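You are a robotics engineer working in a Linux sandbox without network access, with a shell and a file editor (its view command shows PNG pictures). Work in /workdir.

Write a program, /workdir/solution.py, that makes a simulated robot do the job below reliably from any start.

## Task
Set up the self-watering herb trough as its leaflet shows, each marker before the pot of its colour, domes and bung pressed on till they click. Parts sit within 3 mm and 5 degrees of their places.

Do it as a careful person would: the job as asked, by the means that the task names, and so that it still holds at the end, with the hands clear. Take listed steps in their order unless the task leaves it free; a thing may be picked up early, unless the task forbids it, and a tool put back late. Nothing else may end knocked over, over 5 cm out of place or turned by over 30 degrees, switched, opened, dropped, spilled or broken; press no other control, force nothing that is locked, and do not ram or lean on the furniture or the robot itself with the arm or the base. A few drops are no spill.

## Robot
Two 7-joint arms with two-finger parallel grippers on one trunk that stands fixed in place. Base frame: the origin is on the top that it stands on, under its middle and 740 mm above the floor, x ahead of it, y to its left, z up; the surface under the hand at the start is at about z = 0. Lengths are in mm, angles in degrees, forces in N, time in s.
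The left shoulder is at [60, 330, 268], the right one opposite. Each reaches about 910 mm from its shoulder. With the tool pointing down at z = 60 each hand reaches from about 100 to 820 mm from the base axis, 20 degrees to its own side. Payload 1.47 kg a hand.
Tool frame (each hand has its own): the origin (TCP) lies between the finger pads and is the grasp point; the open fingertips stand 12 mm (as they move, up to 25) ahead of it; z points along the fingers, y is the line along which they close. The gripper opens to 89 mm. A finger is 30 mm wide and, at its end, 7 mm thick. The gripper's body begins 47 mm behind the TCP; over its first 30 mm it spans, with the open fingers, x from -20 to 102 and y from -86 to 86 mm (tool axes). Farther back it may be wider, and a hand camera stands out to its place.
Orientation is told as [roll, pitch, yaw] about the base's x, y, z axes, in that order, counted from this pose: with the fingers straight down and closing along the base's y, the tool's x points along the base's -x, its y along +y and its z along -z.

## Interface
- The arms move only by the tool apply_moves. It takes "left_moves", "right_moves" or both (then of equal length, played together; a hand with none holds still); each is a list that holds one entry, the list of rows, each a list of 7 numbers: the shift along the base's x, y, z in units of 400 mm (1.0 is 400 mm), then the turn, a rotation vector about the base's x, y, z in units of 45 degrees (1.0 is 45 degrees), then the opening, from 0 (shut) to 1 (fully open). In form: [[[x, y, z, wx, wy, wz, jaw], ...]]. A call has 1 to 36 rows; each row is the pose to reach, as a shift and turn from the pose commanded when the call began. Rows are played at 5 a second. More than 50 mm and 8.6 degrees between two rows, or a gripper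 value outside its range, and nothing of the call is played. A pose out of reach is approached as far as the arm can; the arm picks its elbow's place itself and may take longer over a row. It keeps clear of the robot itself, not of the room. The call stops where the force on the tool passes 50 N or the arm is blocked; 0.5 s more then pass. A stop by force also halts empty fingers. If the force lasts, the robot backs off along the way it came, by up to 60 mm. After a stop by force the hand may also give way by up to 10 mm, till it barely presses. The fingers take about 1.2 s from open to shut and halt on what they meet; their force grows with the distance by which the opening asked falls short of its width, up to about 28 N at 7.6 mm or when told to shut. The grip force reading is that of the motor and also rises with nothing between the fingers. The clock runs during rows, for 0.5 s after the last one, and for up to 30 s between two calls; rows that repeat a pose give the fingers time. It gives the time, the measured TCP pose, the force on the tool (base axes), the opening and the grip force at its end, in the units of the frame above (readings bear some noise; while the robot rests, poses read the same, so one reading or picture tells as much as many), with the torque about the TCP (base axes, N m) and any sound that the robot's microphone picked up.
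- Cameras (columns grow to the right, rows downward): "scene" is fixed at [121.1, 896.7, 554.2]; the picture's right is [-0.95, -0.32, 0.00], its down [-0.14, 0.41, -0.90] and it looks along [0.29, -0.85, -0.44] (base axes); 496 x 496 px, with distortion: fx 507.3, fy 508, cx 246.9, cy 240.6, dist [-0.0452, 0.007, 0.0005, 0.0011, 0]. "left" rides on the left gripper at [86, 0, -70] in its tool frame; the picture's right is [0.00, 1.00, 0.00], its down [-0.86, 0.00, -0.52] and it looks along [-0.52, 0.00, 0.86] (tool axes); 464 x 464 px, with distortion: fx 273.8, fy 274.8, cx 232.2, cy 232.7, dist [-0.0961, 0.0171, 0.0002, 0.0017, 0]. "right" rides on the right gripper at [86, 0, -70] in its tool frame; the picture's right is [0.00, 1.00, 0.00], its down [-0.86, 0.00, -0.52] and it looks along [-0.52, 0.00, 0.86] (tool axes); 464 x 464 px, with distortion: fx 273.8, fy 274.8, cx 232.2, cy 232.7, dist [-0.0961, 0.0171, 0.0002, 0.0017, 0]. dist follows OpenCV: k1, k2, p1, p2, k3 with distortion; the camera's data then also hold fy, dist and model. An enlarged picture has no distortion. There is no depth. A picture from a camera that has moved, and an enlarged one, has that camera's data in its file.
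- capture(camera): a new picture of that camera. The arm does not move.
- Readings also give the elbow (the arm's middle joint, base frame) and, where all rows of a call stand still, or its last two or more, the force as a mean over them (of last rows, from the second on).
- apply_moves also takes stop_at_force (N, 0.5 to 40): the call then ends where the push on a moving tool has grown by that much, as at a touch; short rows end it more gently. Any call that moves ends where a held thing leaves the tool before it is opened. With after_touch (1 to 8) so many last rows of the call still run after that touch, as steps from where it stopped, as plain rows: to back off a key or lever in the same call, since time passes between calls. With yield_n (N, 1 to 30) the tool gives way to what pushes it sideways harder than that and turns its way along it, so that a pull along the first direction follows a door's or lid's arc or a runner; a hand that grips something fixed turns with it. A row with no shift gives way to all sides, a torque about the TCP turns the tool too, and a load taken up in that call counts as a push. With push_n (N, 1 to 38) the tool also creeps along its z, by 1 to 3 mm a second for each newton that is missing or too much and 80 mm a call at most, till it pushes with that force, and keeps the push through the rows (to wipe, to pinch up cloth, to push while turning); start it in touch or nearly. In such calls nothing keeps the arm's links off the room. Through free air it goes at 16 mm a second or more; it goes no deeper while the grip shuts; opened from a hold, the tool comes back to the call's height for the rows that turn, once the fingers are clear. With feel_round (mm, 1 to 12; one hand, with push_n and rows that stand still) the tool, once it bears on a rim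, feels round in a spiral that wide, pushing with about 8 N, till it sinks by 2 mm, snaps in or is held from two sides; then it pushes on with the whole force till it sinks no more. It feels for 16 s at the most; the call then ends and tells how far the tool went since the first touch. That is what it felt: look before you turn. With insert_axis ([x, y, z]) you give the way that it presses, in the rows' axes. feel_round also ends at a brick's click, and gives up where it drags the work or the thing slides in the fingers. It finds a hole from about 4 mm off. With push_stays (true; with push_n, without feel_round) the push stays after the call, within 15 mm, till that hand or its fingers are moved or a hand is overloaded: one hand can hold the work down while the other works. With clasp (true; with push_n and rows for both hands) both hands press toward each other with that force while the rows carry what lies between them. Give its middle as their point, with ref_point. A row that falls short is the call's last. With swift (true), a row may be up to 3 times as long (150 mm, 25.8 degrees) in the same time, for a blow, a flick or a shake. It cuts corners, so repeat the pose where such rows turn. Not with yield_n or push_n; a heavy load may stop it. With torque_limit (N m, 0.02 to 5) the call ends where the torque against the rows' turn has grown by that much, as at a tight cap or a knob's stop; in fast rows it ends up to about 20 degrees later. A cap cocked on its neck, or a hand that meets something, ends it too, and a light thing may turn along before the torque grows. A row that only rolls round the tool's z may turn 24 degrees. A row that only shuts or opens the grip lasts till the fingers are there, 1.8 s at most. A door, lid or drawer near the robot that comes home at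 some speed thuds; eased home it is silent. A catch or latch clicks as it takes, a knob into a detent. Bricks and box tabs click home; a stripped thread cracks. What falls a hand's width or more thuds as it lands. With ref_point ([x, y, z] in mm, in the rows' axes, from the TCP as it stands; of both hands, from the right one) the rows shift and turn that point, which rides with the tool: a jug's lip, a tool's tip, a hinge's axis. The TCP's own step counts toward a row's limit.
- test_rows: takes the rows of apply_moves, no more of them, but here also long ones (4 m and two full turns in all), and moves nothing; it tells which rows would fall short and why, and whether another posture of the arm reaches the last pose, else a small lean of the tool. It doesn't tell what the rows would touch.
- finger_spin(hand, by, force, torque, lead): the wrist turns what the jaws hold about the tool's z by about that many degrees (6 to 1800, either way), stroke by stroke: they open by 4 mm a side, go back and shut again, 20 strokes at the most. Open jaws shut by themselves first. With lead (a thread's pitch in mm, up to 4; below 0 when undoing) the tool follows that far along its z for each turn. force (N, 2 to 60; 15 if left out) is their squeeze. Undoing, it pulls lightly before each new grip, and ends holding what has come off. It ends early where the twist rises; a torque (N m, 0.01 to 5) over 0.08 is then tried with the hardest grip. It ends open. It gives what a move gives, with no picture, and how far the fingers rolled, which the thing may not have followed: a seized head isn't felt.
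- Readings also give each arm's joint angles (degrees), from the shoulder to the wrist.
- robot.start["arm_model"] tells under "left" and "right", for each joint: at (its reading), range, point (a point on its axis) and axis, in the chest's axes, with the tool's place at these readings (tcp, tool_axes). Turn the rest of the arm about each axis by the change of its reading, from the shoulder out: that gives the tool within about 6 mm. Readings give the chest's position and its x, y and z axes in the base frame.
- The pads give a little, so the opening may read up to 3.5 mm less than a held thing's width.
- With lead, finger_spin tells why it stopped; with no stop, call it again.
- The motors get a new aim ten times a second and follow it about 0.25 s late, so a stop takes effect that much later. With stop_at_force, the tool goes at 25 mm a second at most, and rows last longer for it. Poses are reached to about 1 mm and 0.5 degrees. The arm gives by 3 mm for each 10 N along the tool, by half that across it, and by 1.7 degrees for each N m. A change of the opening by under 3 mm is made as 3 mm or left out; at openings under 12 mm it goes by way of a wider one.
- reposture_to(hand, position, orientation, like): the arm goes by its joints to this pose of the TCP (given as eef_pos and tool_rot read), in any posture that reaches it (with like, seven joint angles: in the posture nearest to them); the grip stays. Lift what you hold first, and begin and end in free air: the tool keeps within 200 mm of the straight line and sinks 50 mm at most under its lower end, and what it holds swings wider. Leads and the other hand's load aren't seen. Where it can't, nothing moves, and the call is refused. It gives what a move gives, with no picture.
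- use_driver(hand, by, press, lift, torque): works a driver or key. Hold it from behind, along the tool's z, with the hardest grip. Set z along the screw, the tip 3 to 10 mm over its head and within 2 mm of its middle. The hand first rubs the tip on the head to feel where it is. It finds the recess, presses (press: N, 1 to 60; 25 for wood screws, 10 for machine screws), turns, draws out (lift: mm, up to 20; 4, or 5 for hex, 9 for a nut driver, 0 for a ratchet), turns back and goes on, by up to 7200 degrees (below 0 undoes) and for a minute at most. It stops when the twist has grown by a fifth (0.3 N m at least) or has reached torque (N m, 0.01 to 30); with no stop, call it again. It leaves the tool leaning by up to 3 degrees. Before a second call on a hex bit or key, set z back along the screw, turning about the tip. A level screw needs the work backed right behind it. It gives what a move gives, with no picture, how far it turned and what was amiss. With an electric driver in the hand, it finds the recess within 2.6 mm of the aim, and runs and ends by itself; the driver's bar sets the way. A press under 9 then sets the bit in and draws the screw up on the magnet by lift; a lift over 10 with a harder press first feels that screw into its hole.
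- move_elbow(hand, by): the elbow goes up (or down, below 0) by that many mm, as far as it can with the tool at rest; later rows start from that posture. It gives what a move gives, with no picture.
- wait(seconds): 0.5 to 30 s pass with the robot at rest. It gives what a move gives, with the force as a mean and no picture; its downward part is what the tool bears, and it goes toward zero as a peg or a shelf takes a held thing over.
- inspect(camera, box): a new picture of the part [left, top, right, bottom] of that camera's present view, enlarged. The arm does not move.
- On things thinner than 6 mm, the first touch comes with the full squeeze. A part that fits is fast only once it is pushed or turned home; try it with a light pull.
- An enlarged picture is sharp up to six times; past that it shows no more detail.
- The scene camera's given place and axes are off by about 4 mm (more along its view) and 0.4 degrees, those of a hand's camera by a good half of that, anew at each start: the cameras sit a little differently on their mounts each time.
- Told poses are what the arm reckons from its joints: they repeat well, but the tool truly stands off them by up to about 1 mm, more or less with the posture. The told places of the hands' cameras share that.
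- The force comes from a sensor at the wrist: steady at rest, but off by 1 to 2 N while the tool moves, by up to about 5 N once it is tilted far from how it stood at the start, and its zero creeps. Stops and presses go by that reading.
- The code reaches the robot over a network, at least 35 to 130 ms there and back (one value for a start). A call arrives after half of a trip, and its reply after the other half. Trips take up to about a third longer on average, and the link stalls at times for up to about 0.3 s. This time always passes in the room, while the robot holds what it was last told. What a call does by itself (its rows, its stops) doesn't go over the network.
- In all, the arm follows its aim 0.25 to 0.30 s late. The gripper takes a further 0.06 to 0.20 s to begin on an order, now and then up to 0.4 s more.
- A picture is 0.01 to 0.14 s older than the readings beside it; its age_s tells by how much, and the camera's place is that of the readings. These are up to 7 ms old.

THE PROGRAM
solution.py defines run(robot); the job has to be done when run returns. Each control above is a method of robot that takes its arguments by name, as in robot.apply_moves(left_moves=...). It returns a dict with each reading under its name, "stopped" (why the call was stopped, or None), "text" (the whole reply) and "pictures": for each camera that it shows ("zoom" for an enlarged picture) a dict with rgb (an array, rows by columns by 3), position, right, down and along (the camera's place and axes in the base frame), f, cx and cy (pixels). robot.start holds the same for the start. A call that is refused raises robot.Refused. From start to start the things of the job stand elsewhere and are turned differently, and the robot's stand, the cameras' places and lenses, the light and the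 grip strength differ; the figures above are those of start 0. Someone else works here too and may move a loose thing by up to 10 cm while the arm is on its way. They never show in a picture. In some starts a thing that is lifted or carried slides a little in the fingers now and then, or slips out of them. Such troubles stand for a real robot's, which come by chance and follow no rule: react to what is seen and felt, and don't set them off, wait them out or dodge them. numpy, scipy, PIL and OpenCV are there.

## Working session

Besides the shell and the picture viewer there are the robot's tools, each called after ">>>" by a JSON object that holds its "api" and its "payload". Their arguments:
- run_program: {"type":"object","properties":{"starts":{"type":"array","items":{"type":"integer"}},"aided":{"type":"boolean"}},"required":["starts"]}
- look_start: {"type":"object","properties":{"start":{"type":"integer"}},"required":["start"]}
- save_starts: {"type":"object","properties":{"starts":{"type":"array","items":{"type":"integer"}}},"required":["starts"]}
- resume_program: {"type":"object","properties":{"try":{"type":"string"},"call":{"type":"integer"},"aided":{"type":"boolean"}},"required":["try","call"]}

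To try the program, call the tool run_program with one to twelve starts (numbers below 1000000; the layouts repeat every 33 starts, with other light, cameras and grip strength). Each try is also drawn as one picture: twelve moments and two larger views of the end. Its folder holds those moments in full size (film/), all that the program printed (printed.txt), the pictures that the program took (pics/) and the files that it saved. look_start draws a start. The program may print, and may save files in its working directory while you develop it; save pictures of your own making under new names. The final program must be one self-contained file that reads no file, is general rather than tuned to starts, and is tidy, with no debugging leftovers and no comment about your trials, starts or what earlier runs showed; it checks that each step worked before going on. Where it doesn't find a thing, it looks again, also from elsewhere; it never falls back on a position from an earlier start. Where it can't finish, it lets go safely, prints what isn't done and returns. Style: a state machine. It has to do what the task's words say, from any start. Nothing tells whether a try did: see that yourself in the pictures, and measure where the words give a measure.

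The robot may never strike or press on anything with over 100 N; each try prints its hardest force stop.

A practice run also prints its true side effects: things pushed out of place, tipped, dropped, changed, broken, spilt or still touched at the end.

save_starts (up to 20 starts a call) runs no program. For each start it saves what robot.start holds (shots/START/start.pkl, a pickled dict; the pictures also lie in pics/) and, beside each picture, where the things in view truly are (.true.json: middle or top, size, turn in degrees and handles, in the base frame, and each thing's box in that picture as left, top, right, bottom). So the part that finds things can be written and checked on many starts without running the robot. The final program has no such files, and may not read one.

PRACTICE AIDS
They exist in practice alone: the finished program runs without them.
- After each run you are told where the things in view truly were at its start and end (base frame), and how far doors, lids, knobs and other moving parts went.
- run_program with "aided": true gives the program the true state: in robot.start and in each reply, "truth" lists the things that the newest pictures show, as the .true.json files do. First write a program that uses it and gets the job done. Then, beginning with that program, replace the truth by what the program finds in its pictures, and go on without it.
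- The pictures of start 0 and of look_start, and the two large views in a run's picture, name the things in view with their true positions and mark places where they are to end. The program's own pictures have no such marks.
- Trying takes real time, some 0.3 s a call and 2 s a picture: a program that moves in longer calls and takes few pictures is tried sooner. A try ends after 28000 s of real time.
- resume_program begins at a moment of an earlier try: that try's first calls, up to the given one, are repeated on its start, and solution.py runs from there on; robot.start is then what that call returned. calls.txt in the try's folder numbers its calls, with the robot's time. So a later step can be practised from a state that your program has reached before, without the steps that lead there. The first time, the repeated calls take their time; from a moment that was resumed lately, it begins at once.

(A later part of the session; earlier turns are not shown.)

```bash
cd /workdir; ls; wc -l src/*; ls runs | tail -20
```

```text
__pycache__
dev
pics
runs
shots
solution.py
src
start0
   83 src/10_geom.py
  109 src/20_shapes.py
  167 src/30_vision.py
  138 src/40_parts.py
  246 src/50_arm.py
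  301 src/60_plan.py
  185 src/70_find.py
  132 src/75_fit.py
  742 src/80_job.py
 2103 total
028_start35
028_start4
028_start8
029_start116
030_start128
031_start128
032_start128
033_start0
033_start1
033_start10
033_start3
033_start32
033_start8
034_start0
034_start1
034_start3
035_start0
035_start10
035_start3
035_start8
```

```bash
cd /workdir; cat src/80_job*
```

```text
# ---------------------------------------------------------------- the job

# Radius, bearing (outward) and height round the arm's own shoulder.
PARK, TUCK = (400, 45, 400), (380, 115, 400)
LOOKOUTS = ([PARK, (460, 10, 400), (460, -35, 400), (290, -45, 400), (290, 25, 400)],
            [(300, 75, 360), (520, 35, 380), (400, -10, 360), (400, -55, 360), (260, -10, 340)])
SEARCH_ORDER = (TROUGH, DECK, LEAFLET, POT, DOME, FLOAT, BUNG, MARKER, WICK)
PATCH_RADII = {WICK: 14, FLOAT: 14, BUNG: 16, MARKER: 16, POT: 28, DOME: 28}
TRIES, AIMS, SURVEYS, REVIEWS = 14, 4, 30, 4


def around(kind, T, margin):
    a, b, _, height = kind.size
    return apply(T, box_points((-a - margin, -b - margin, 0), (a + margin, b + margin, height), 400))


def alike(a, b):
    return (a.kind, a.herb) == (b.kind, b.herb)


class Job:
    """A state machine: each state is a method that returns the next one."""

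    def __init__(self, robot):
        self.link = Link(robot)
        self.arms = [Arm(self.link, "left"), Arm(self.link, "right")]
        self.steps, self.loose, self.fixtures = leaflet_steps(), [], []
        self.ghosts, self.searched = [], []  # where parts were wrongly expected, and sought in vain
        self.views = self.first_views = None
        self.trough = self.step = self.plan = self.part = self.arm = None
        self.held = self.gripped = None      # the part's pose in the tool's frame: seen, and as taken
        self.giving = self.offered = None    # during a hand-over: the giver's plan, and the part
        self.surveys = self.reviews = self.aims = self.clicks = 0

    # what is known

    @property
    def deck(self):
        return self.steps[0].part

    def seated(self):
        return [step.part for step in self.steps if step.part]

    def todo(self):
        return [step for step in self.steps if not step.part]

    def missing(self, step):
        return sum(alike(p, step) for p in self.loose) < sum(alike(s, step) for s in self.todo())

    def mislay(self, part):
        self.loose.remove(part)
        self.ghosts.append(part)
        self.fixtures = [(T, size) for T, size in self.fixtures if gap(T, part.pose) > 6]

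    def beneath(self, step):
        """The step whose part this one's part goes over."""
        lower = {DOME: POT, POT: WICK}.get(step.kind)
        return next((s for s in self.steps if s.kind is lower and gap(s.seat, step.seat) < 1), None)

    def base(self):
        return (self.deck or self.trough).pose

    def target(self):
        return self.base() @ self.plan.seat

    def place_deck(self, T):
        """The trough and all that is in it go with the deck."""
        self.trough.pose = T @ inv(self.steps[0].seat)
        for step in self.steps:
            if step.part:
                step.part.pose = T if step.kind is DECK else T @ step.seat

    def level_trough(self):
        self.place_deck(standing(*self.trough.pose[:2, 3], LEDGE, yaw_of(self.trough.pose)))

    def feet(self):
        return np.array([arm.shoulder[:2] for arm in self.arms] + [(0, 0)])

    def other(self, arm):
        return self.arms[arm is self.arms[0]]

    def prisms(self, arm, but):
        prisms = [post((0, 0), 2000, -1), post(arm.shoulder[:2], 62, 330), post(arm.far_shoulder[:2], 85, 700),
                  post((0, 0), 47, 70), post((0, 0), 30, 700), BEYOND_TABLE, *self.fixtures]
        parts = [p for p in (self.trough, *self.loose, *self.seated()[1:]) if p not in (None, but)]
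        return prisms + [prism for p in parts for prism in prisms_of(p)]

    def room(self, arm, but=None):
        prisms = self.prisms(arm, but)
        if self.giving:
            prisms += hand_prisms(self.giving.arm)
        if self.deck and but and but.fallen:
            prisms += deck_prisms(self.deck.pose)
        return Room(prisms)

    def rooms(self, but=None):
        return {arm: self.room(arm, but) for arm in self.arms}

    def holding(self):
        return self.arm.holds(self.plan.width)

    def onward(self):
        """The state that takes the held part where its plan has it go."""
        return self.offer if self.plan.hands_over else self.lay_aside if self.plan.rescue else self.carry

    # planning

    def plans(self, step):
        """The ways to do the step, best first; a part that has fallen comes before its like."""
        parts, arms = [p for p in self.loose if alike(p, step)], self.arms
        if self.giving:
            parts, arms = [self.offered], [self.other(self.giving.arm)]
        plans = []
        for part, arm in itertools.product(parts, arms):
            here, there = self.room(arm, part), Room(self.prisms(arm, part))
            direct = [] if part.lying else plans_for(arm, here, there, part, self.base(), step.seat)
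            plans += direct
            if part.fallen and not self.giving and all(plan.cost > 100 for plan in direct):
                plans += plans_to_rescue(arm, here, part)
        return sorted((plan for plan in plans if plan.cost < 100),
                      key=lambda plan: plan.cost + 3 * step.failed.count(plan.way) - 10 * plan.part.fallen)

    def feasible(self, plan):
        stops = [plan.short_by(0)]
        if plan.hands_over:
            stops.append(handing_poses(plan)[1])
        elif not plan.rescue:
            stops.append(self.base() @ plan.seat @ plan.grasp)
        self.make_way(plan.arm, *stops)
        if plan.arm.leaning:
            self.park(plan.arm)
        height = min(stops[-1][2, 3] + plan.part.kind.travel + 60, 260)
        return plan.arm.reaches(stops[:1] if self.giving else stops, height)

    # getting about

    def travel(self, arm, T):
        points = hand_points(arm.jaw)
        if arm is self.arm and self.held is not None:
            points = np.vstack([points, apply(self.held, part_points(self.part.kind))])
        return arm.play(best_route(arm, self.room(arm), T, points))

    def park(self, arm, places=(PARK, TUCK)):
        if arm.leaning or all(norm((arm.tool - arm.lookout(*p))[:3, 3]) > 20 for p in places):
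            self.travel(arm, arm.lookout(*places[0]))
            if arm is not self.arm or self.held is None:
                arm.reposture(arm.lookout(*places[0]))

    def make_way(self, arm, *poses):
        """Parks the other arm, farther back if one of the poses lies near its shoulder."""
        near = any(norm(T[:2, 3] - arm.far_shoulder[:2]) < 300 for T in poses)
        if not self.giving:
            self.park(self.other(arm), (TUCK,) if near else (PARK, TUCK))

    def bring(self, arm, T):
        """Moves the hand to the pose; tells whether it got there."""
        self.make_way(arm, T)
        stopped = self.travel(arm, T)
        if stopped == FELL_SHORT and (self.held is None or self.holding()):
            stopped = self.travel(arm, T)
        return not stopped

    def lower(self, T, travel, proud):
        """Sinks the held part till it bears, feeling for the way in; tells whether it is home."""
        arm = self.arm

        def height():
            return (arm.tool @ self.held - T)[2, 3]

        seat = T @ inv(self.held)
        above = raised(seat, travel + 6)
        arm.play(between(arm.asked, above, 5) + between(above, raised(seat, -5), 2.5), stop_at_force=11)
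        note("in", (arm.tool @ self.held - T)[:3, 3])
        if self.holding() and height() > proud:
            arm.play([arm.asked], push_n=10, feel_round=3, insert_axis=[0, 0, -1])
            if 2 < height() < travel - 3:
                arm.move(raised(arm.asked, -height() - 4), 2.5, stop_at_force=11)
            note("in", (arm.tool @ self.held - T)[:3, 3])
        if self.holding() and -4 < height() < proud and gap(arm.tool @ self.held, T) < 5:
            return True
        arm.move(raised(arm.asked, travel + 10 - height()), 8)
        return False

    def let_go(self):
        self.held = None
        self.arm.grip(max(self.plan.width + 8, 13))
        self.arm.move(raised(self.arm.asked, 65), 20)

    def end_giving(self):
        """The giver draws back from the hand-over, with the part or without it."""
        plan, self.giving = self.giving, None
        T, ready = handing_poses(plan)
        plan.arm.play(between(plan.arm.asked, T @ pose(-55 * UP), 15) + between(T @ pose(-55 * UP), ready, 30))

    # seeing

    def screens(self, arm, part=None):
        """What may hide the part from that arm's camera."""
        screens = []
        if part:
            others = [p for p in [self.trough, *self.loose, *self.seated()] if p is not part]
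            screens = [(p.kind.shape, p.pose) for p in others if gap(p.pose, part.pose) < 220]
        if part in self.loose and part.kind in IN_BLOCKS and not part.fallen:
            screens.append((HOLDER, part.pose))
        if self.giving:
            screens.append(self.giving.arm.fingers())
        if arm is self.arm and self.held is not None and part is not self.part:
            screens.append((self.part.kind.shape, arm.tool @ self.held))
        return screens

    def fit(self, view, part, reach, pivot=(0, 0, 0)):
        return fit_standing(view.behind(self.screens(self.arm, part)), part, reach, pivot)

    def gone(self, view, part):
        """Whether the view shows the part's place without the part."""
        view = view.behind(self.screens(self.arm, part))
        if len(view.trace(part.kind.shape, part.pose)[0]) < 30:
            return False
        score = search([view], part.kind.shape, [part.pose], 2, 1)[1]
        note("there", part.kind, score)
        return score < 0.3

    def sight(self, part):
        """Looks at a part, more widely if it isn't where it was."""
        for reach in (6, 20):
            T = self.fit(self.arm.look(around(part.kind, part.pose, reach + 2)), part, reach)
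            if T is not None:
                part.pose = T
                return True
        return False

    def sight_trough(self):
        """Measures the trough from above, with the hand turned as for the deck."""
        arm, facing = self.arm, yaw_of(self.target() @ self.plan.grasp)
        arm.jaw = 0
        self.level_trough()
        self.bring(arm, viewpoint(apply(self.trough.pose, (0, 0, RIM)), facing, 290))
        found = self.sight(self.trough)
        self.level_trough()
        return found

    def sight_seat(self, view, seat, reach):
        """Measures the deck round the seat; at the domes, which hide it, along with all that is on it."""
        self.level_trough()
        pivot = (*seat[:2, 3], PLATE)
        if self.step.kind is DOME or any(part.kind is DOME for part in self.seated()):
            back = inv(self.deck.pose)
            shape = Group([(p.kind.shape, back @ p.pose) for p in (self.trough, *self.seated())])
            whole = Part(replace(DECK, shape=shape), self.deck.pose)
            T = fit_standing(view.behind(self.screens(self.arm)), whole, reach, pivot)
        else:
            T = self.fit(view, self.deck, reach, pivot)
        if T is not None:
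            self.place_deck(T)
        return T is not None

    def sight_held(self, view):
        """Measures how the part sits in the fingers, where it may have slid."""
        kind, tool = self.part.kind, self.arm.tool
        if self.plan.edge_on:
            return self.holding()
        views, shape = [view.behind(self.screens(self.arm, self.part))], kind.shape
        prior, axes = tool @ self.gripped, tool[:3, :3]
        pads = apply(inv(self.gripped), (0, 0, fingertip(self.plan.width) - 8))
        twist, across = 1.0 if kind.period else 0, np.cross(axes[:, 1], UP)
        T, _ = search(views, shape, [prior], 2.25, 0.75, [across])
        T, share = refine(views, shape, T, (1.0, 0.4, 0.5, 0.5, 1.2, twist), prior=prior, axes=axes,
                          pivot=pads)
        score = match(views, shape, T)
        starts = [moved(prior, -6 * UP, axes[:, 1] * t, pads) for t in range(-12, 13, 3)]
        slid, _ = search(views, shape, starts, (5, 10), 1.25, [across, UP])
        slid, slid_share = refine(views, shape, slid, (2.5, 0.4, 4, 0.5, 4, twist), axes=axes, pivot=pads)
        slid_score = match(views, shape, slid)
        note("slid", kind, views, slid, prior, slid_score, slid_share)
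        if slid_score > score + 0.07:
            T, share, score = slid, slid_share, slid_score
        note("held", kind, views, T, prior, score, share)
        if share < 0.4 or score < 0.3:
            return False
        self.held = inv(tool) @ T
        if T is slid:
            self.gripped = self.held
        return True

    def look_at_held(self):
        return self.arm.look(around(self.part.kind, self.arm.tool @ self.held, 12))

    def look_at_seat(self, seat, *more):
        if self.deck is None:
            return self.arm.look()
        spot = self.deck.pose @ standing(*seat[:2, 3], PLATE)
        return self.arm.look(np.vstack([apply(spot, box_points((-42, -42, 0), (42, 42, 0), 90)), *more]))

    def examine(self, part, seat):
        """Measures a part in its seat. True if it sits well, False if not, None if it isn't there."""
        kind = part.kind
        view = self.look_at_seat(seat, around(kind, self.base() @ seat, 8))
        if kind is not DECK:
            self.sight_seat(view, seat, 2)
        home = part.pose = self.base() @ seat
        T = self.fit(view, part, 6)
        if T is None:
            return None
        if kind is DECK:
            T = fit_deck([view], T)
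        if kind is MARKER and near_seat(kind, T, home):
            T = fit_lean([view.behind(self.screens(self.arm, part))], home)
        note("off", apply(inv(home), apply(T, kind.hold)) - kind.hold, tilt_of(inv(home) @ T), kind, T)
        part.pose = T
        return sits_well(kind, T, home)

    def seek(self, part, seat):
        """Looks all round a seat that seems empty; tells of the part as examine does."""
        found = self.study(part)
        if found is None:
            return None
        part.pose, part.fallen = found.pose, True
        return sits_well(part.kind, part.pose, self.base() @ seat)

    def visit(self, step):
        """Examines the part of a finished step from where it shows best, then from elsewhere."""
        part, options = step.part, []
        top = apply(part.pose, (0, 0, part.kind.size[3]))
        points = apply(part.pose, part_points(part.kind))
        for arm, facing in itertools.product(self.arms, range(0, 360, 20)):
            T = viewpoint(top, facing, 210)
            hidden = hidden_by(self.screens(arm, part), points, (T @ MOUNT)[:3, 3])
            cost = (arm.strain(T) + 4 * hidden.mean() + (arm is not self.arm)
                    + abs(arm.polar(T)[2] - arm.polar(arm.tool)[2]) / 300
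                    + 2 * (part.kind is MARKER) * abs(T[:3, 0] @ part.pose[:3, 0]))
            options.append((cost, facing, arm, T))
        options.sort(key=lambda option: option[0])
        others = [option for option in options if abs(wrap(option[1] - options[0][1])) > 50]
        for _, _, self.arm, T in (options[0], others[0]):
            self.bring(self.arm, T)
< truncated lines 336-380 >
...iddle[0] < 680 and not tall.crowding(lead.middle[None], 2, 1)):
                yield lead

    def study(self, lead):
        """Looks for a part near the lead, from all round; returns it as it lies there, or None."""
        kind, high = lead.kind, overlap(lead, self.trough)
        point = np.array([*lead.middle[:2], 15 + high * (75 if kind is DOME else 40)])
        reach, height = (190, 300) if kind is DECK else (85, 190)
        cost, arm, poses = plan_study(self.rooms(), point, height)
        if cost > 50:
            return None
        self.arm, views = arm, []
        arm.grip(0)
        for T in poses:
            if not self.bring(arm, T) and norm((arm.tool - T)[:3, 3]) > 40:
                return None
            views.append(arm.look(point + box_points((-reach, -reach, 0), (reach, reach, 0), reach)))
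        found = [part for part in fits_near(views, self.screens(arm, lead), arm.wood, lead)
                 if self.room(arm, part).crowding(apply(part.pose, kind.shape.edges[:, :3]), 10, 0)
                 and not any(clash(part, other) for other in self.loose + self.seated())]
        note("study", lead, views, found)
        return found[0] if found else None

    def track_down(self, leads):
        """Follows the leads till one gives the part; tells whether one did."""
        for lead in leads:
            part = self.study(lead)
            if part:
                self.loose.append(part)
                return True
            self.searched.append(lead)
        return False

    # states: finding and choosing

    def begin(self):
        for arm in sorted(self.arms, key=lambda arm: -arm.side * arm.tool[1, 3]):
            if not arm.reposture(arm.lookout(*PARK)):
                self.park(arm)
            arm.grip(JAW)
            if not arm.calibrate():
                self.travel(arm, arm.lookout(300, 60, 300))
                arm.calibrate()
                self.park(arm)
        return self.survey

    def survey(self):
        if self.giving:
            return self.withdraw
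        self.surveys += 1
        self.views = []
        for lookouts in LOOKOUTS:
            for arm in sorted(self.arms, key=lambda arm: arm is not self.arm):
                if arm is not self.arm or self.held is None:
                    arm.grip(0)
                for lookout in lookouts:
                    self.bring(arm, arm.lookout(*lookout))
                    self.views.append(arm.look().behind(self.screens(arm)))
                    note("survey", arm, self.views[-1])
                arm.wood = np.median([wood_in(view) for view in self.views[-len(lookouts):]], 0)
            if self.take_stock():
                break
        self.first_views = self.first_views or self.views
        if self.trough is None or self.surveys > SURVEYS:
            return self.finish
        if self.held is not None:
            return self.check_grip
        return self.hunt if self.missing(self.todo()[0]) else self.choose

    def hunt(self):
        step = self.todo()[0]
        if not self.track_down(itertools.islice(self.leads_to(step), 4)):
            step.tries += 2
        return self.choose

    def choose(self):
        if not self.todo():
            return self.review
        self.step = self.todo()[0]
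        self.step.tries += 1
        if self.step.tries > TRIES:
            return self.finish
        for plan in self.plans(self.step)[:12]:
            if self.feasible(plan):
                self.plan, self.arm, self.part = plan, plan.arm, plan.part
                return self.locate
        for part in [p for p in self.loose if alike(p, self.step)] if not self.giving else []:
            self.mislay(part)
            self.step.tries += 2 * part.fallen
        return self.survey

    def locate(self):
        arm, part, plan = self.arm, self.part, self.plan
        if part.kind is DECK and not part.fallen and not self.sight_trough():
            return self.survey
        arm.jaw = JAW if part.kind is DECK else plan.spread
        T = plan.short_by(170 if part.kind is DECK else 65)
        if plan.edge_on:
            T = min((moved(T, T[:3, 1] * side) for side in (-60, 60)),
                    key=lambda T: arm.strain(T) + self.room(arm).crowding(apply(T, hand_points(20)), 20, 1))
        if not self.bring(arm, T):
            self.step.failed += (plan.way,)
            return self.choose
        if self.sight(part):
            return self.take
        self.mislay(part)
        return self.survey

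    # states: moving a part

    def take(self):
        arm, part, plan, kind = self.arm, self.part, self.plan, self.part.kind
        arm.jaw = plan.spread
        if tilt_of(part.pose) < (10 if plan.edge_on else 2.5):
            pivot = ROCKER if plan.edge_on else kind.hold
            part.pose = standing(*apply(part.pose, pivot), yaw_of(part.pose)) @ inv(pose(pivot))
        T = plan.short_by(0)
        if (arm.move(plan.short_by(45 if plan.rescue else kind.size[3] - kind.hold[2] + 6))
                or self.gone(arm.look(around(kind, part.pose, 4)), part)):
            return self.back_off
        if arm.move(T, stop_at_force=5 if plan.rescue else 8):
            if norm((arm.tool - T)[:3, 3]) > 5 or not plan.rescue:
                return self.back_off
            arm.move(arm.asked @ pose(-0.7 * UP))
        arm.grip(plan.width - 9)
        if not self.holding():
            return self.back_off
        self.held = inv(arm.tool) @ part.pose
        self.held[1, 3] -= (self.held @ plan.grasp)[1, 3]
        self.gripped, self.aims, self.clicks = self.held, 0, self.link.clicks
        self.loose.remove(part)
        if self.step.home is None or not (part.fallen or overlap(part, self.trough)):
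            self.step.home = standing(*part.pose[:2, 3], IN_HOLDER * (kind in IN_BLOCKS), yaw_of(part.pose))
        if self.giving:
            self.giving.arm.grip(self.giving.width + 24)
            self.end_giving()
        return self.lift

    def lift(self):
        T, way = self.arm.asked, self.part.pose[:3, 2]
        if self.plan.rescue:
            way = way_out(self.room(self.arm, self.part), self.plan)
        if self.arm.move(moved(T, 25 * way), 8, settle=0) or self.arm.move(moved(T, 25 * way + 45 * UP)):
            return self.check_grip
        if self.plan.rescue or self.sight_held(self.look_at_held()):
            return self.onward()
        return self.check_grip

    def lay_aside(self):
        """Lays a fallen part where there is room to take it by its foot."""
        self.set_down()
        self.loose.remove(self.part)
        return self.choose if self.track_down([self.part]) else self.survey

    def offer(self):
        """Stands a part that lay upright in the air, for the other hand to take."""
        T, ready = handing_poses(self.plan)
        if not self.bring(self.arm, ready) or self.arm.move(T, 25) or not self.holding():
            return self.check_grip
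        kind = self.part.kind
        self.offered = Part(kind, righted(kind, self.arm.tool @ self.held), self.part.herb, fallen=True)
        self.giving, self.held = self.plan, None
        self.loose.append(self.offered)
        return self.receive

    def receive(self):
        """Measures the part that is held out, with the cameras of both hands."""
        part, giver = self.offered, self.giving.arm
        self.arm, kind = self.other(giver), part.kind
        self.arm.grip(0)
        views = []
        for turn in (60, -60):
            top = apply(part.pose, 2 * kind.middle)
            self.bring(self.arm, viewpoint(top, facing_of(giver.tool) + turn * self.arm.side, 160))
            views.append(self.arm.look(around(kind, part.pose, 20)).behind([giver.fingers()]))
        views.append(giver.look(around(kind, part.pose, 20)))
        T = fit_freely(views, kind, part.pose)
        note("offered", kind, views, T, part.pose, match(views, kind.shape, T), 0)
        if match(views, kind.shape, T) < 0.38 or not giver.holds(self.giving.width):
            return self.withdraw
        part.pose = T
        return self.choose

    def carry(self):
        kind, target = self.part.kind, self.target()
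        tallest = max([RIM] + [p.pose[2, 3] + p.kind.size[3] for p in self.seated()])
        rise = max(kind.travel + 55, tallest + 10 - target[2, 3])
        arrived = self.bring(self.arm, raised(target @ inv(self.held), rise))
        return self.aim if arrived and self.holding() else self.check_grip

    def aim(self):
        seat, lower = self.plan.seat, self.beneath(self.step)
        view = self.look_at_seat(seat, around(self.part.kind, self.target(), 0)[::2])
        if self.deck is None:
            if self.gone(view, self.trough):
                return self.put_back
        elif not (self.sight_seat(view, seat, 6) or self.sight_seat(self.arm.look(), seat, 20)):
            return self.survey
        if lower and self.gone(view, lower.part):
            return self.put_back
        if not self.sight_held(self.look_at_held()):
            return self.check_grip
        if self.arm.move(raised(self.target() @ inv(self.held), self.part.kind.travel + 8)):
            return self.check_grip
        return self.insert

    def insert(self):
        kind = self.part.kind
        view = self.look_at_seat(self.plan.seat, around(kind, self.arm.tool @ self.held, 4))
        if not self.sight_held(view):
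            return self.check_grip
        if kind in IN_BLOCKS:
            self.sight_seat(view, self.plan.seat, 1)
        if self.lower(self.target(), kind.travel, kind.travel - 3.5 if self.plan.edge_on else kind.proud):
            return self.release
        return self.put_back if kind is DECK and self.holding() else self.check_grip

    def release(self):
        self.let_go()
        if self.part.kind is DECK:
            self.sight_trough()
        return self.verify

    def verify(self):
        sits = self.examine(self.part, self.plan.seat)
        if sits is None:
            sits = self.seek(self.part, self.plan.seat)
        if sits is None:
            return self.survey
        if not sits:
            self.loose.append(self.part)
            return self.choose
        return self.press if self.part.kind.clicks and self.link.clicks == self.clicks else self.done

    def press(self):
        part = self.part
        self.arm, T = plan_press(self.rooms(part), apply(part.pose, (0, 0, part.kind.size[3])), self.arm)
        arm = self.arm
        self.loose.append(part)
        arm.grip(0)
        self.bring(arm, raised(T, 15))
        self.loose.remove(part)
        arm.move(raised(T, -5), 3, stop_at_force=4)
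        for force in (15, 24, 32, 38, 38):
            if self.link.clicks == self.clicks:
                arm.play([arm.asked] * 6, push_n=force)
        arm.asked = arm.tool
        arm.move(raised(arm.asked, 75), 25)
        self.step.tries += 1
        if self.link.clicks > self.clicks:
            return self.done
        return self.verify if self.step.tries < TRIES else self.finish

    def done(self):
        self.step.part = self.part
        if self.part.kind is DECK:
            self.place_deck(self.part.pose)
        return self.choose

    # states: when something goes amiss

    def check_grip(self):
        self.arm.play([self.arm.asked])
        self.aims += 1
        if not self.holding():
            return self.recover
        if self.aims >= AIMS:
            return self.put_back
        return self.onward()

    def back_off(self):
        """The hand didn't get hold of the part."""
        arm, part = self.arm, self.part
        arm.grip(self.plan.spread)
        arm.move(self.plan.short_by(70), 20)
        if not part.fallen and self.step.tries == 1:
            return self.survey
        self.step.failed += (self.plan.way,)
        self.mislay(part)
        return self.choose if not self.giving and self.track_down([part]) else self.survey

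    def recover(self):
        """The part has left the hand."""
        lead = Part(self.part.kind, self.arm.tool @ self.held, self.part.herb)
        self.held, self.searched = None, []
        self.arm.grip(self.plan.spread)
        self.arm.move(raised(self.arm.asked, 70))
        return self.choose if self.track_down([lead]) else self.survey

    def withdraw(self):
        """Breaks a hand-over off; the giver has the part again."""
        self.park(self.other(self.giving.arm))
        self.loose = [p for p in self.loose if p is not self.offered]
        self.plan, self.arm, self.part = self.giving, self.giving.arm, self.giving.part
        self.held = inv(self.plan.grasp)
        self.end_giving()
        return self.check_grip

    def set_down(self):
        """Puts the held part on the table; one that lay is laid down."""
        self.part.pose = plan_rest(self.arm, self.room(self.arm), self.plan, self.held, self.step.home)
        self.part.fallen = self.plan.rescue
        self.bring(self.arm, raised(self.part.pose @ inv(self.held), 70))
        for _ in range(3):
            if not self.holding() or self.lower(self.part.pose, 18, 10):
                break
        else:
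            self.arm.move(raised(self.arm.asked, -40), 4, stop_at_force=8)
        self.let_go()
        self.loose.append(self.part)

    def put_back(self):
        self.set_down()
        self.step.failed += (self.plan.way,)
        lower = self.beneath(self.step)
        return self.survey if lower and self.reopen(lower) else self.choose

    def reopen(self, step):
        """Takes a finished step up again, and those beneath it, if its part no longer sits well."""
        part, sits = step.part, self.visit(step)
        step.part = None
        if sits is None:
            sits = self.seek(part, step.seat)
        if sits:
            step.part = part
            return False
        if sits is not None:
            self.loose.append(part)
        if self.beneath(step):
            self.reopen(self.beneath(step))
        return True

    # states: the end

    def review(self):
        self.reviews += 1
        shown = [step for step in self.steps if step.kind in (FLOAT, BUNG, MARKER, DOME)]
        amiss = [step for step in sorted(shown, key=lambda s: s.seat[0, 3]) if self.reopen(step)]
        if not amiss or self.reviews >= REVIEWS:
            return self.finish
        return self.choose

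    def finish(self):
        if self.giving:
            self.withdraw()
        if self.held is not None:
            self.set_down()
        for arm in sorted(self.arms, key=lambda arm: arm is not self.arm):
            self.park(arm)
        left = [str(step) for step in self.todo()]
        print("Not done: " + ", ".join(left) if left else "The herb trough is set up.")
        return None


def run(robot):
    job = Job(robot)
    state = job.begin
    while state:
        try:
            state = state()
        except robot.Refused as refusal:
            print(f"The robot refused a call: {refusal}")
            state = None if state == job.finish else job.finish
```

```bash
cd /workdir; sed -n 330,385p src/80_job.py; cat src/60_plan.py
```

```text
                    + 2 * (part.kind is MARKER) * abs(T[:3, 0] @ part.pose[:3, 0]))
            options.append((cost, facing, arm, T))
        options.sort(key=lambda option: option[0])
        others = [option for option in options if abs(wrap(option[1] - options[0][1])) > 50]
        for _, _, self.arm, T in (options[0], others[0]):
            self.bring(self.arm, T)
            sits = self.examine(part, step.seat)
            if sits:
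                break
        return sits

    def take_stock(self):
        """Finds the trough, the leaflet and the loose parts that stand; tells whether all were there."""
        chart, found, complete = Chart(self.views, self.feet()), [], True
        kept = [p for p in self.loose if p.fallen or overlap(p, self.trough)] if self.trough else []
        todo = [step for step in self.todo() if step is not self.step or self.held is None]
        wanted = Counter([(TROUGH, ""), (LEAFLET, "")] + [(step.kind, step.herb) for step in todo])
        wanted -= Counter((p.kind, p.herb) for p in kept)
        if any(p.kind is DECK for p in kept):
            found.append(self.trough)
            del wanted[TROUGH, ""]
        for kind, herb in sorted(wanted, key=lambda w: SEARCH_ORDER.index(w[0])):
            ghosts = [p.pose for p in self.ghosts if p.kind is kind]
            parts = chart.find(kind, herb, wanted[kind, herb], found + kept * (kind is not TROUGH), ghosts)
            found += parts
            complete &= len(parts) == wanted[kind, herb]
        self.loose = kept + [p for p in found if p.kind not in (TROUGH, LEAFLET)]
        known = [T for T, _ in self.fixtures]
        for p in found:
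            if all(gap(p.pose, T) > 6 for T in known):
                self.fixtures += fixed_prisms(p, found)
            if p.kind is TROUGH:
                front = yaw_of(self.trough.pose) if self.trough else -90
                p.pose = standing(*p.pose[:3, 3], front + wrap(yaw_of(p.pose) - front, 180))
                self.trough = p
                self.level_trough()
        note("stock", found, complete)
        return complete

    def leads_to(self, step):
        """Where a missing part may lie: where it was last expected, then at patches of its colour."""
        kind, leads = step.kind, [p for p in self.ghosts[::-1] if alike(p, step)]
        if kind in PATCH_RADII:
            now, earlier = (Chart(views, self.feet()) for views in (self.views, self.first_views))
            tone = "glass" if kind is DOME else step.herb or kind.name
            leads += [Part(kind, standing(*xy), step.herb) for xy in now.patches(tone, PATCH_RADII[kind], earlier)]
        tall = Room([post((0, 0), 47, 70), *(prism for prism in self.fixtures if prism[1][3] > 60)])
        for lead in leads:
            known = [p for p in self.loose + self.seated() + self.searched if p.tone == lead.tone]
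            if (all(norm((lead.middle - p.middle)[:2]) > 30 for p in known)
                    and 0 < lead.middle[0] < 680 and not tall.crowding(lead.middle[None], 2, 1)):
                yield lead

    def study(self, lead):
        """Looks for a part near the lead, from all round; returns it as it lies there, or None."""
        kind, high = lead.kind, overlap(lead, self.trough)
# ---------------------------------------------------------------- room and grasps
# An obstacle is an upright prism: (pose, (half length, half width, corner radius, height)).

CAMERA_BOX, BODY_BOX = ((64, -20, -95), (102, 20, -47)), ((-42, -64, -150), (64, 64, -80))
WRIST_BOX = ((-36, -36, -290), (36, 36, -170))
BEYOND_TABLE = standing(1270, 0), (500, 2000, 0, 1000)


@functools.cache
def hand_points(opening):
    """Points all over the hand, its camera and the wrist."""
    points = [box_points(low, high, 5 if low[2] > -5 else 8 if high[2] > -10 else 14)
              for low, high in finger_boxes(opening)]
    return np.vstack(points + [box_points(*CAMERA_BOX, 14), box_points(*BODY_BOX, 26),
                               box_points(*WRIST_BOX, 40)])


def part_points(kind):
    a, b, _, height = kind.size
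    return box_points((-a, -b, 0), (a, b, height), 30)


def lowest_of(kind, T):
    return apply(T, kind.shape.edges[:, :3])[:, 2].min()


def post(xy, radius, height):
    return standing(*xy), (radius, radius, radius, height)


def prism_over(points):
    (x, y), (length, width), yaw = cv2.minAreaRect(points[:, :2].astype(np.float32))
    return standing(x, y, 0, yaw), (length / 2, width / 2, 0, points[:, 2].max())


def footprint(part):
    if part.askew:
        return prism_over(apply(part.pose, np.r_[part.kind.shape.edges[:, :3], [2 * part.kind.middle]]))
    return part.pose, part.kind.size


def prisms_of(part):
    T = part.pose
    if part.kind is TROUGH:
        return ([(T, (154, 61, 5, LEDGE + PLATE - 1))]
                + [(T @ standing(0, y), (154, 4.1, 0, RIM)) for y in (-56.9, 56.9)]
                + [(T @ standing(x, 0), (4.1, 61, 0, RIM)) for x in (-149.9, 149.9)])
    if part.kind is POT and not part.askew:
        return [(T, (30, 30, 30, 53)), (T, (23, 23, 23, 76))]
    return [footprint(part)]


def deck_prisms(T):
    """The collars and sockets on the deck."""
    return ([(T @ standing(x, MARKER_ROW), (11, 6, 2, 20)) for x in STATIONS]
            + [(T @ standing(x, POT_ROW, 0, yaw) @ standing(25.8, 0), (1.3, 8, 0, 18))
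               for x in STATIONS for yaw in range(0, 360, 36)])


def hand_prisms(arm):
    boxes = finger_boxes(arm.read("opening")) + [BODY_BOX, WRIST_BOX]
    return [prism_over(apply(arm.tool, box_points(*box, 400))) for box in boxes]


def fixed_prisms(part, found):
    """What stays on the table: the leaflet, as a flight of steps, and the blocks that parts stand in."""
    T = part.pose
    if part.kind is LEAFLET:
        return [(T @ standing(0, 8.5 * k), (210, 97 - 8.5 * k, 0, 33.2 * (k + 1))) for k in range(8)]
    if part.kind is MARKER:
        return [(T, (42, 20, 0, 17))]
    if part.kind in STICKS:
        row = [(p.pose - T)[:3, 3] for p in found if p.kind in STICKS and 0 < gap(p.pose, T) < 160]
        return [(standing(*T[:3, 3], heading(max(row, key=norm))), (26, 21, 0, 17)) if row
                else (T, (30, 30, 30, 17))]
    return []


class Room:
    def __init__(self, prisms):
        self.middle = np.array([T[:2, 3] for T, _ in prisms])[:, None]
        self.axes = np.array([rotvec((0, 0, yaw_of(T)))[:2, :2] for T, _ in prisms])
        sizes = np.array([size for _, size in prisms], float)
        self.core, self.corner = (sizes[:, :2] - sizes[:, 2:3])[:, None], sizes[:, 2:3]
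        self.top = sizes[:, 3:] + np.array([[T[2, 3]] for T, _ in prisms])

    def crowding(self, points, easy, hard):
        """How hard the points are pressed for room."""
        beside = norm(np.maximum(np.abs((points[:, :2] - self.middle) @ self.axes) - self.core, 0))
        beside, above = beside - self.corner, points[:, 2] - self.top
        free = np.hypot(np.maximum(beside, 0), np.maximum(above, 0)).min(1)
        return float(ramp(free, easy, hard).sum())


def best_route(arm, room, end, points):
    """The lowest and most direct way to the pose that keeps the points (tool frame) clear."""
    start, routes = arm.asked, []
    low = min(start[2, 3], end[2, 3])
    for extra, rise, pull in sorted((rise + pull, rise, pull) for rise in range(0, 320, 35)
                                    for pull in (0, 80, 180)):
        way = arm.route(start, end, low + rise, pull)
        level = [T for T in way if T[2, 3] > low + rise - 1]
        cost = max(room.crowding(apply(T, points), 30, 1) + 0.3 * arm.strain(T) for T in level)
        routes.append((cost + extra / 800, way))
        if min(cost for cost, _ in routes) <= extra / 800 + 0.02:
            break
    return min(routes, key=lambda route: route[0])[1]


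def tips_at(point, facing, lean, opening):
    """The tool's pose with its fingertips at the point; facing is the side that the camera is on."""
    turn = rotvec((0, 0, facing)) @ rotvec((0, lean, 0)) @ DOWN
    return pose(point - turn[:, 2] * fingertip(opening), turn)


@dataclass(eq=False)
class Plan:
    cost: float
    arm: Arm
    part: Part
    grasp: np.ndarray        # the tool's pose in the part's frame
    width: float             # between the pads
    spread: float            # the opening with which the hand comes to the part
    lean: float              # of the tool against the part's axis
    seat: np.ndarray = None  # where the part goes, and how it is turned there
    hands_over: bool = False

    @property
    def way(self):
        return self.arm, self.width, round(self.lean / 5), round(self.grasp[2, 3] / 3)

    @property
    def rescue(self):
        """Whether the part is only picked up, to be handed over or laid aside."""
        return self.seat is None

    @property
    def edge_on(self):
        """Whether the hand's camera sees no more than the edge of the part that it holds."""
        return self.width < 5

    def short_by(self, distance):
        """The tool's pose on its way to the grasp."""
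        T = self.part.pose @ self.grasp
        return moved(T, distance * (-T[:3, 2] if self.rescue else self.part.pose[:3, 2]))


def grips_on(kind):
    """Ways to hold a part: width, place of the fingertips, sides for the camera, and a cost."""
    if kind is MARKER:
        return [(kind.width, kind.hold, (0, 180), 0), (46, (0, 0, 29), (90, 270), 12)]
    return [(kind.width, kind.hold, range(0, 360, 15), 0)]


def plans_for(arm, here, there, part, base, seat):
    """For each grip and lean the best way to bring the part to a seat in the base's frame."""
    kind, plans = part.kind, []
    leans = (0, 10, 20, -12) + ((-6, 15, 25, 30, -18, -25) if kind is MARKER else ())

    def cost(room, T, points, rise):
        radius, _, swing = arm.polar(T)
        strain = max(arm.strain(T), arm.strain(raised(T, rise))) + radius / 1500 + abs(swing) / 2000
        slant = max(180 - tilt_of(T) - 30, 0) / 15
        return strain + slant ** 2 + (room.crowding(apply(T, points), 14, 0.3) if strain < 50 else 0)

    for width, hold, facings, price in grips_on(kind):
        taking, leaving = hand_points(width + 16), hand_points(max(width + 8, 13))
        for lean in leans:
            tips = np.array(hold) + UP * 12 * abs(np.sin(np.radians(lean)))
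            grasps = {f: tips_at(tips, f, lean, width) for f in facings}
            take = {f: cost(here, part.pose @ G, taking, 70) for f, G in grasps.items()}
            leave = {f: cost(there, base @ seat @ G, leaving, kind.travel + 60) for f, G in grasps.items()}
            total, a, b = min((take[a] + leave[b], a, b) for a in facings for b in facings
                              if (b - a) % (kind.period or 15) == 0)
            plans.append(Plan(total + price + (lean / 20) ** 2, arm, part, grasps[a], width, width + 16, lean,
                              seat @ standing(0, 0, 0, b - a)))
    return plans


# How a fallen part may be pinched: the part's axis along which the fingers close (ACROSS: any but z),
# the width and the height there, how far the fingertips go past, and whether its top stays free.
X, Y, Z, ACROSS = range(4)
PINCHES = {
    DECK: [],
    WICK: [(ACROSS, 14, z, 5, True) for z in (20, 8, -4)] + [(Z, 67, 33.5, 5, False)],
    FLOAT: [(ACROSS, 12, z, 4.5, True) for z in (28, 12, -4)],
    BUNG: [(ACROSS, 24, -8.5, 8, True), (ACROSS, 32, 15, 7, False), (Z, 22, 11, 7, False)],
    POT: [(ACROSS, 49.5, 10, 10, True), (ACROSS, 60, 43, 10, False)],
    MARKER: [(X, 12, 9, 3.5, True), (X, 46, 37, 3.5, False), (Z, 48, 24, 3.5, False), (Y, 2.8, 37, 2, False)],
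    DOME: [(ACROSS, 60, 15, 10, True), (ACROSS, 16, 62, 6, False)],
}


def end_for_end(kind):
    return pose(2 * kind.middle, DOWN)


def righted(kind, T):
    """A stick is alike at both ends, so its pose can always point up."""
    return T @ end_for_end(kind) if kind in STICKS and T[2, 2] < 0 else T


def pinches_on(arm, part):
    """All the pinches from about above, priced without regard to reach and room."""
    kind = part.kind
    ends = [part.pose] + [part.pose @ end_for_end(kind)] * (kind in STICKS)
    for T, (rank, (axis, width, height, depth, by_foot)) in itertools.product(ends, enumerate(PINCHES[kind])):
        lines = ([T[:3, :3] @ rotvec((0, 0, heading(T[2]) + turn))[:, 1] for turn in range(0, 360, 12)]
                 if axis == ACROSS else [T[:3, axis], -T[:3, axis]])
        for y, pitch in itertools.product([y for y in lines if abs(y[2]) < 0.65], range(-40, 41, 10)):
            z = rotvec(y * pitch) @ unit(y * y[2] - UP)
            x = np.cross(y, z)
            lean = heading((-z @ T[:3, 2], -x @ T[:3, 2]))
            hands_over = by_foot and 77 < lean < 113
            price = rank + 10 * (1 + z[2]) + (((lean - 90) / 25) ** 2 if hands_over else 9)
            for slide, less, play in itertools.product((0,) if by_foot else (0, -10, 10), (0, 2.5), (11, 6)):
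                tcp = apply(T, UP * height) + slide * x + (depth - less - fingertip(width)) * z
                yield Plan(price + abs(slide) / 5 + less + (11 - play) / 2, arm, part,
                           inv(part.pose) @ pose(tcp, np.c_[x, y, z]), width, width + play, lean, None, hands_over)


def plans_to_rescue(arm, room, part):
    """The best few ways to pick up a fallen part; held by its foot, it can be handed over upright."""
    best = {}
    for plan in sorted(pinches_on(arm, part), key=lambda plan: plan.cost):
        if sum(other.cost < plan.cost for other in best.values()) >= 6:
            break
        T = plan.short_by(0)
        plan.cost += max(arm.strain(T), arm.strain(plan.short_by(65)))
        if plan.cost < 100:
            plan.cost += 3 * room.crowding(apply(T, hand_points(plan.spread) - 3.5 * UP), 9, 1.2)
            best[plan.way] = min(plan, best.get(plan.way, plan), key=lambda plan: plan.cost)
    return list(best.values())


def way_out(room, plan):
    """The direction in which a fallen part is lifted: up, or aslant from under something."""
    points = np.vstack([apply(plan.short_by(0), hand_points(plan.width)),
                        apply(plan.part.pose, part_points(plan.part.kind))])
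    ways = [UP] + [rotvec((0, 0, turn)) @ unit(np.array([1, 0, 1])) for turn in range(0, 360, 30)]
    return min(ways, key=lambda way: sum(room.crowding(points + d * way, 4, 0.3) for d in (10, 25)) - 9 * way[2])


def handing_poses(plan):
    """The tool's pose in which the part stands upright in the air, and the one it comes from."""
    spot, facing = np.array([290, -10 * plan.arm.side, 330]), 45 * plan.arm.side
    return (tips_at(spot, facing, min(plan.lean, 95), plan.width),
            tips_at(spot + 230 * rotvec((0, 0, facing))[:, 0], facing, 0, plan.width))


def plan_rest(arm, room, plan, held, home):
    """Where to put the held part down: where it stood, else on a free stretch of the table."""
    kind, hand, options = plan.part.kind, hand_points(plan.width + 8), []
    ground = np.vstack([ring(0, 0, 10, radius, 12)[:, :3] for radius in (20, 45, 70)])
    spots = [standing(*arm.lookout(radius, bearing, 0)[:2, 3]) for radius in (260, 340, 420)
             for bearing in range(-60, 31, 15)]
    spots = sorted(((20 + room.crowding(apply(T, ground), 60, 0.3), T) for T in spots), key=lambda s: s[0])[:3]
    attitudes = [(0, np.eye(4))]
    if plan.rescue:
        turned = [pose(rot=rotvec(plan.short_by(0)[:3, 1] * turn) @ plan.part.pose[:3, :3]) @ pose(-kind.middle)
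                  for turn in range(-80, 81, 20)]
        attitudes = [(((tilt_of(T) - (120 if kind is DOME else 90)) / 20) ** 2, raised(T, -lowest_of(kind, T))) for T in turned]
    else:
        spots.append((0, home))
    for (cost, spot), (price, attitude), yaw in itertools.product(spots, attitudes, range(0, 360, kind.period or 45)):
        T = spot @ standing(0, 0, 0, yaw) @ attitude
        tool = T @ inv(held)
        cost += price + arm.strain(tool) + 5 * (1 + tool[2, 2])
        options.append((cost + room.crowding(apply(tool, hand - 3.5 * UP), 14, 0.3), T))
    return min(options, key=lambda option: option[0])[1]


def viewpoint(point, facing, height):
    """The tool's pose with its camera that far above the point and a little to one side."""
    side = rotvec((0, 0, facing))
    return pose(point + side @ (0.36 * height - MOUNT[0, 3], 0, height + MOUNT[2, 3]), side @ DOWN)


def plan_study(rooms, point, height):
    """The cost, the arm and three poses from which it sees the point from all round."""
    points, options = hand_points(0), []
    for arm, more, turn, swing in itertools.product(rooms, (0, 50, 110), range(-60, 61, 20), (95, 55)):
        facing = heading(point - arm.shoulder) + turn
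        poses = [viewpoint(point, facing + side * swing, height + more) for side in (-1, 0, 1)]
        cost = sum(arm.strain(T) + rooms[arm].crowding(apply(T, points), 25, 8) for T in poses)
        cost += more / 50 + abs(turn) / 200 - swing / 10 + gap(pose(point), pose(arm.shoulder)) / 2000
        options.append((cost, arm, poses))
    return min(options, key=lambda option: option[0])


def plan_press(rooms, top, at_hand):
    """Chooses the arm and the pose in which its shut fingertips rest on the point."""
    points, options = hand_points(0), []
    for arm, lean, facing in itertools.product(rooms, (0, 10, -10), range(0, 360, 15)):
        T = tips_at(top, facing, lean, 0)
        cost = (max(arm.strain(T), arm.strain(raised(T, 50))) + abs(lean) / 4 + (arm is not at_hand)
                + rooms[arm].crowding(apply(T, points), 14, 0.3) + abs(arm.polar(T)[2]) / 500)
        options.append((cost, arm, T))
    return min(options, key=lambda option: option[0])[1:]
```

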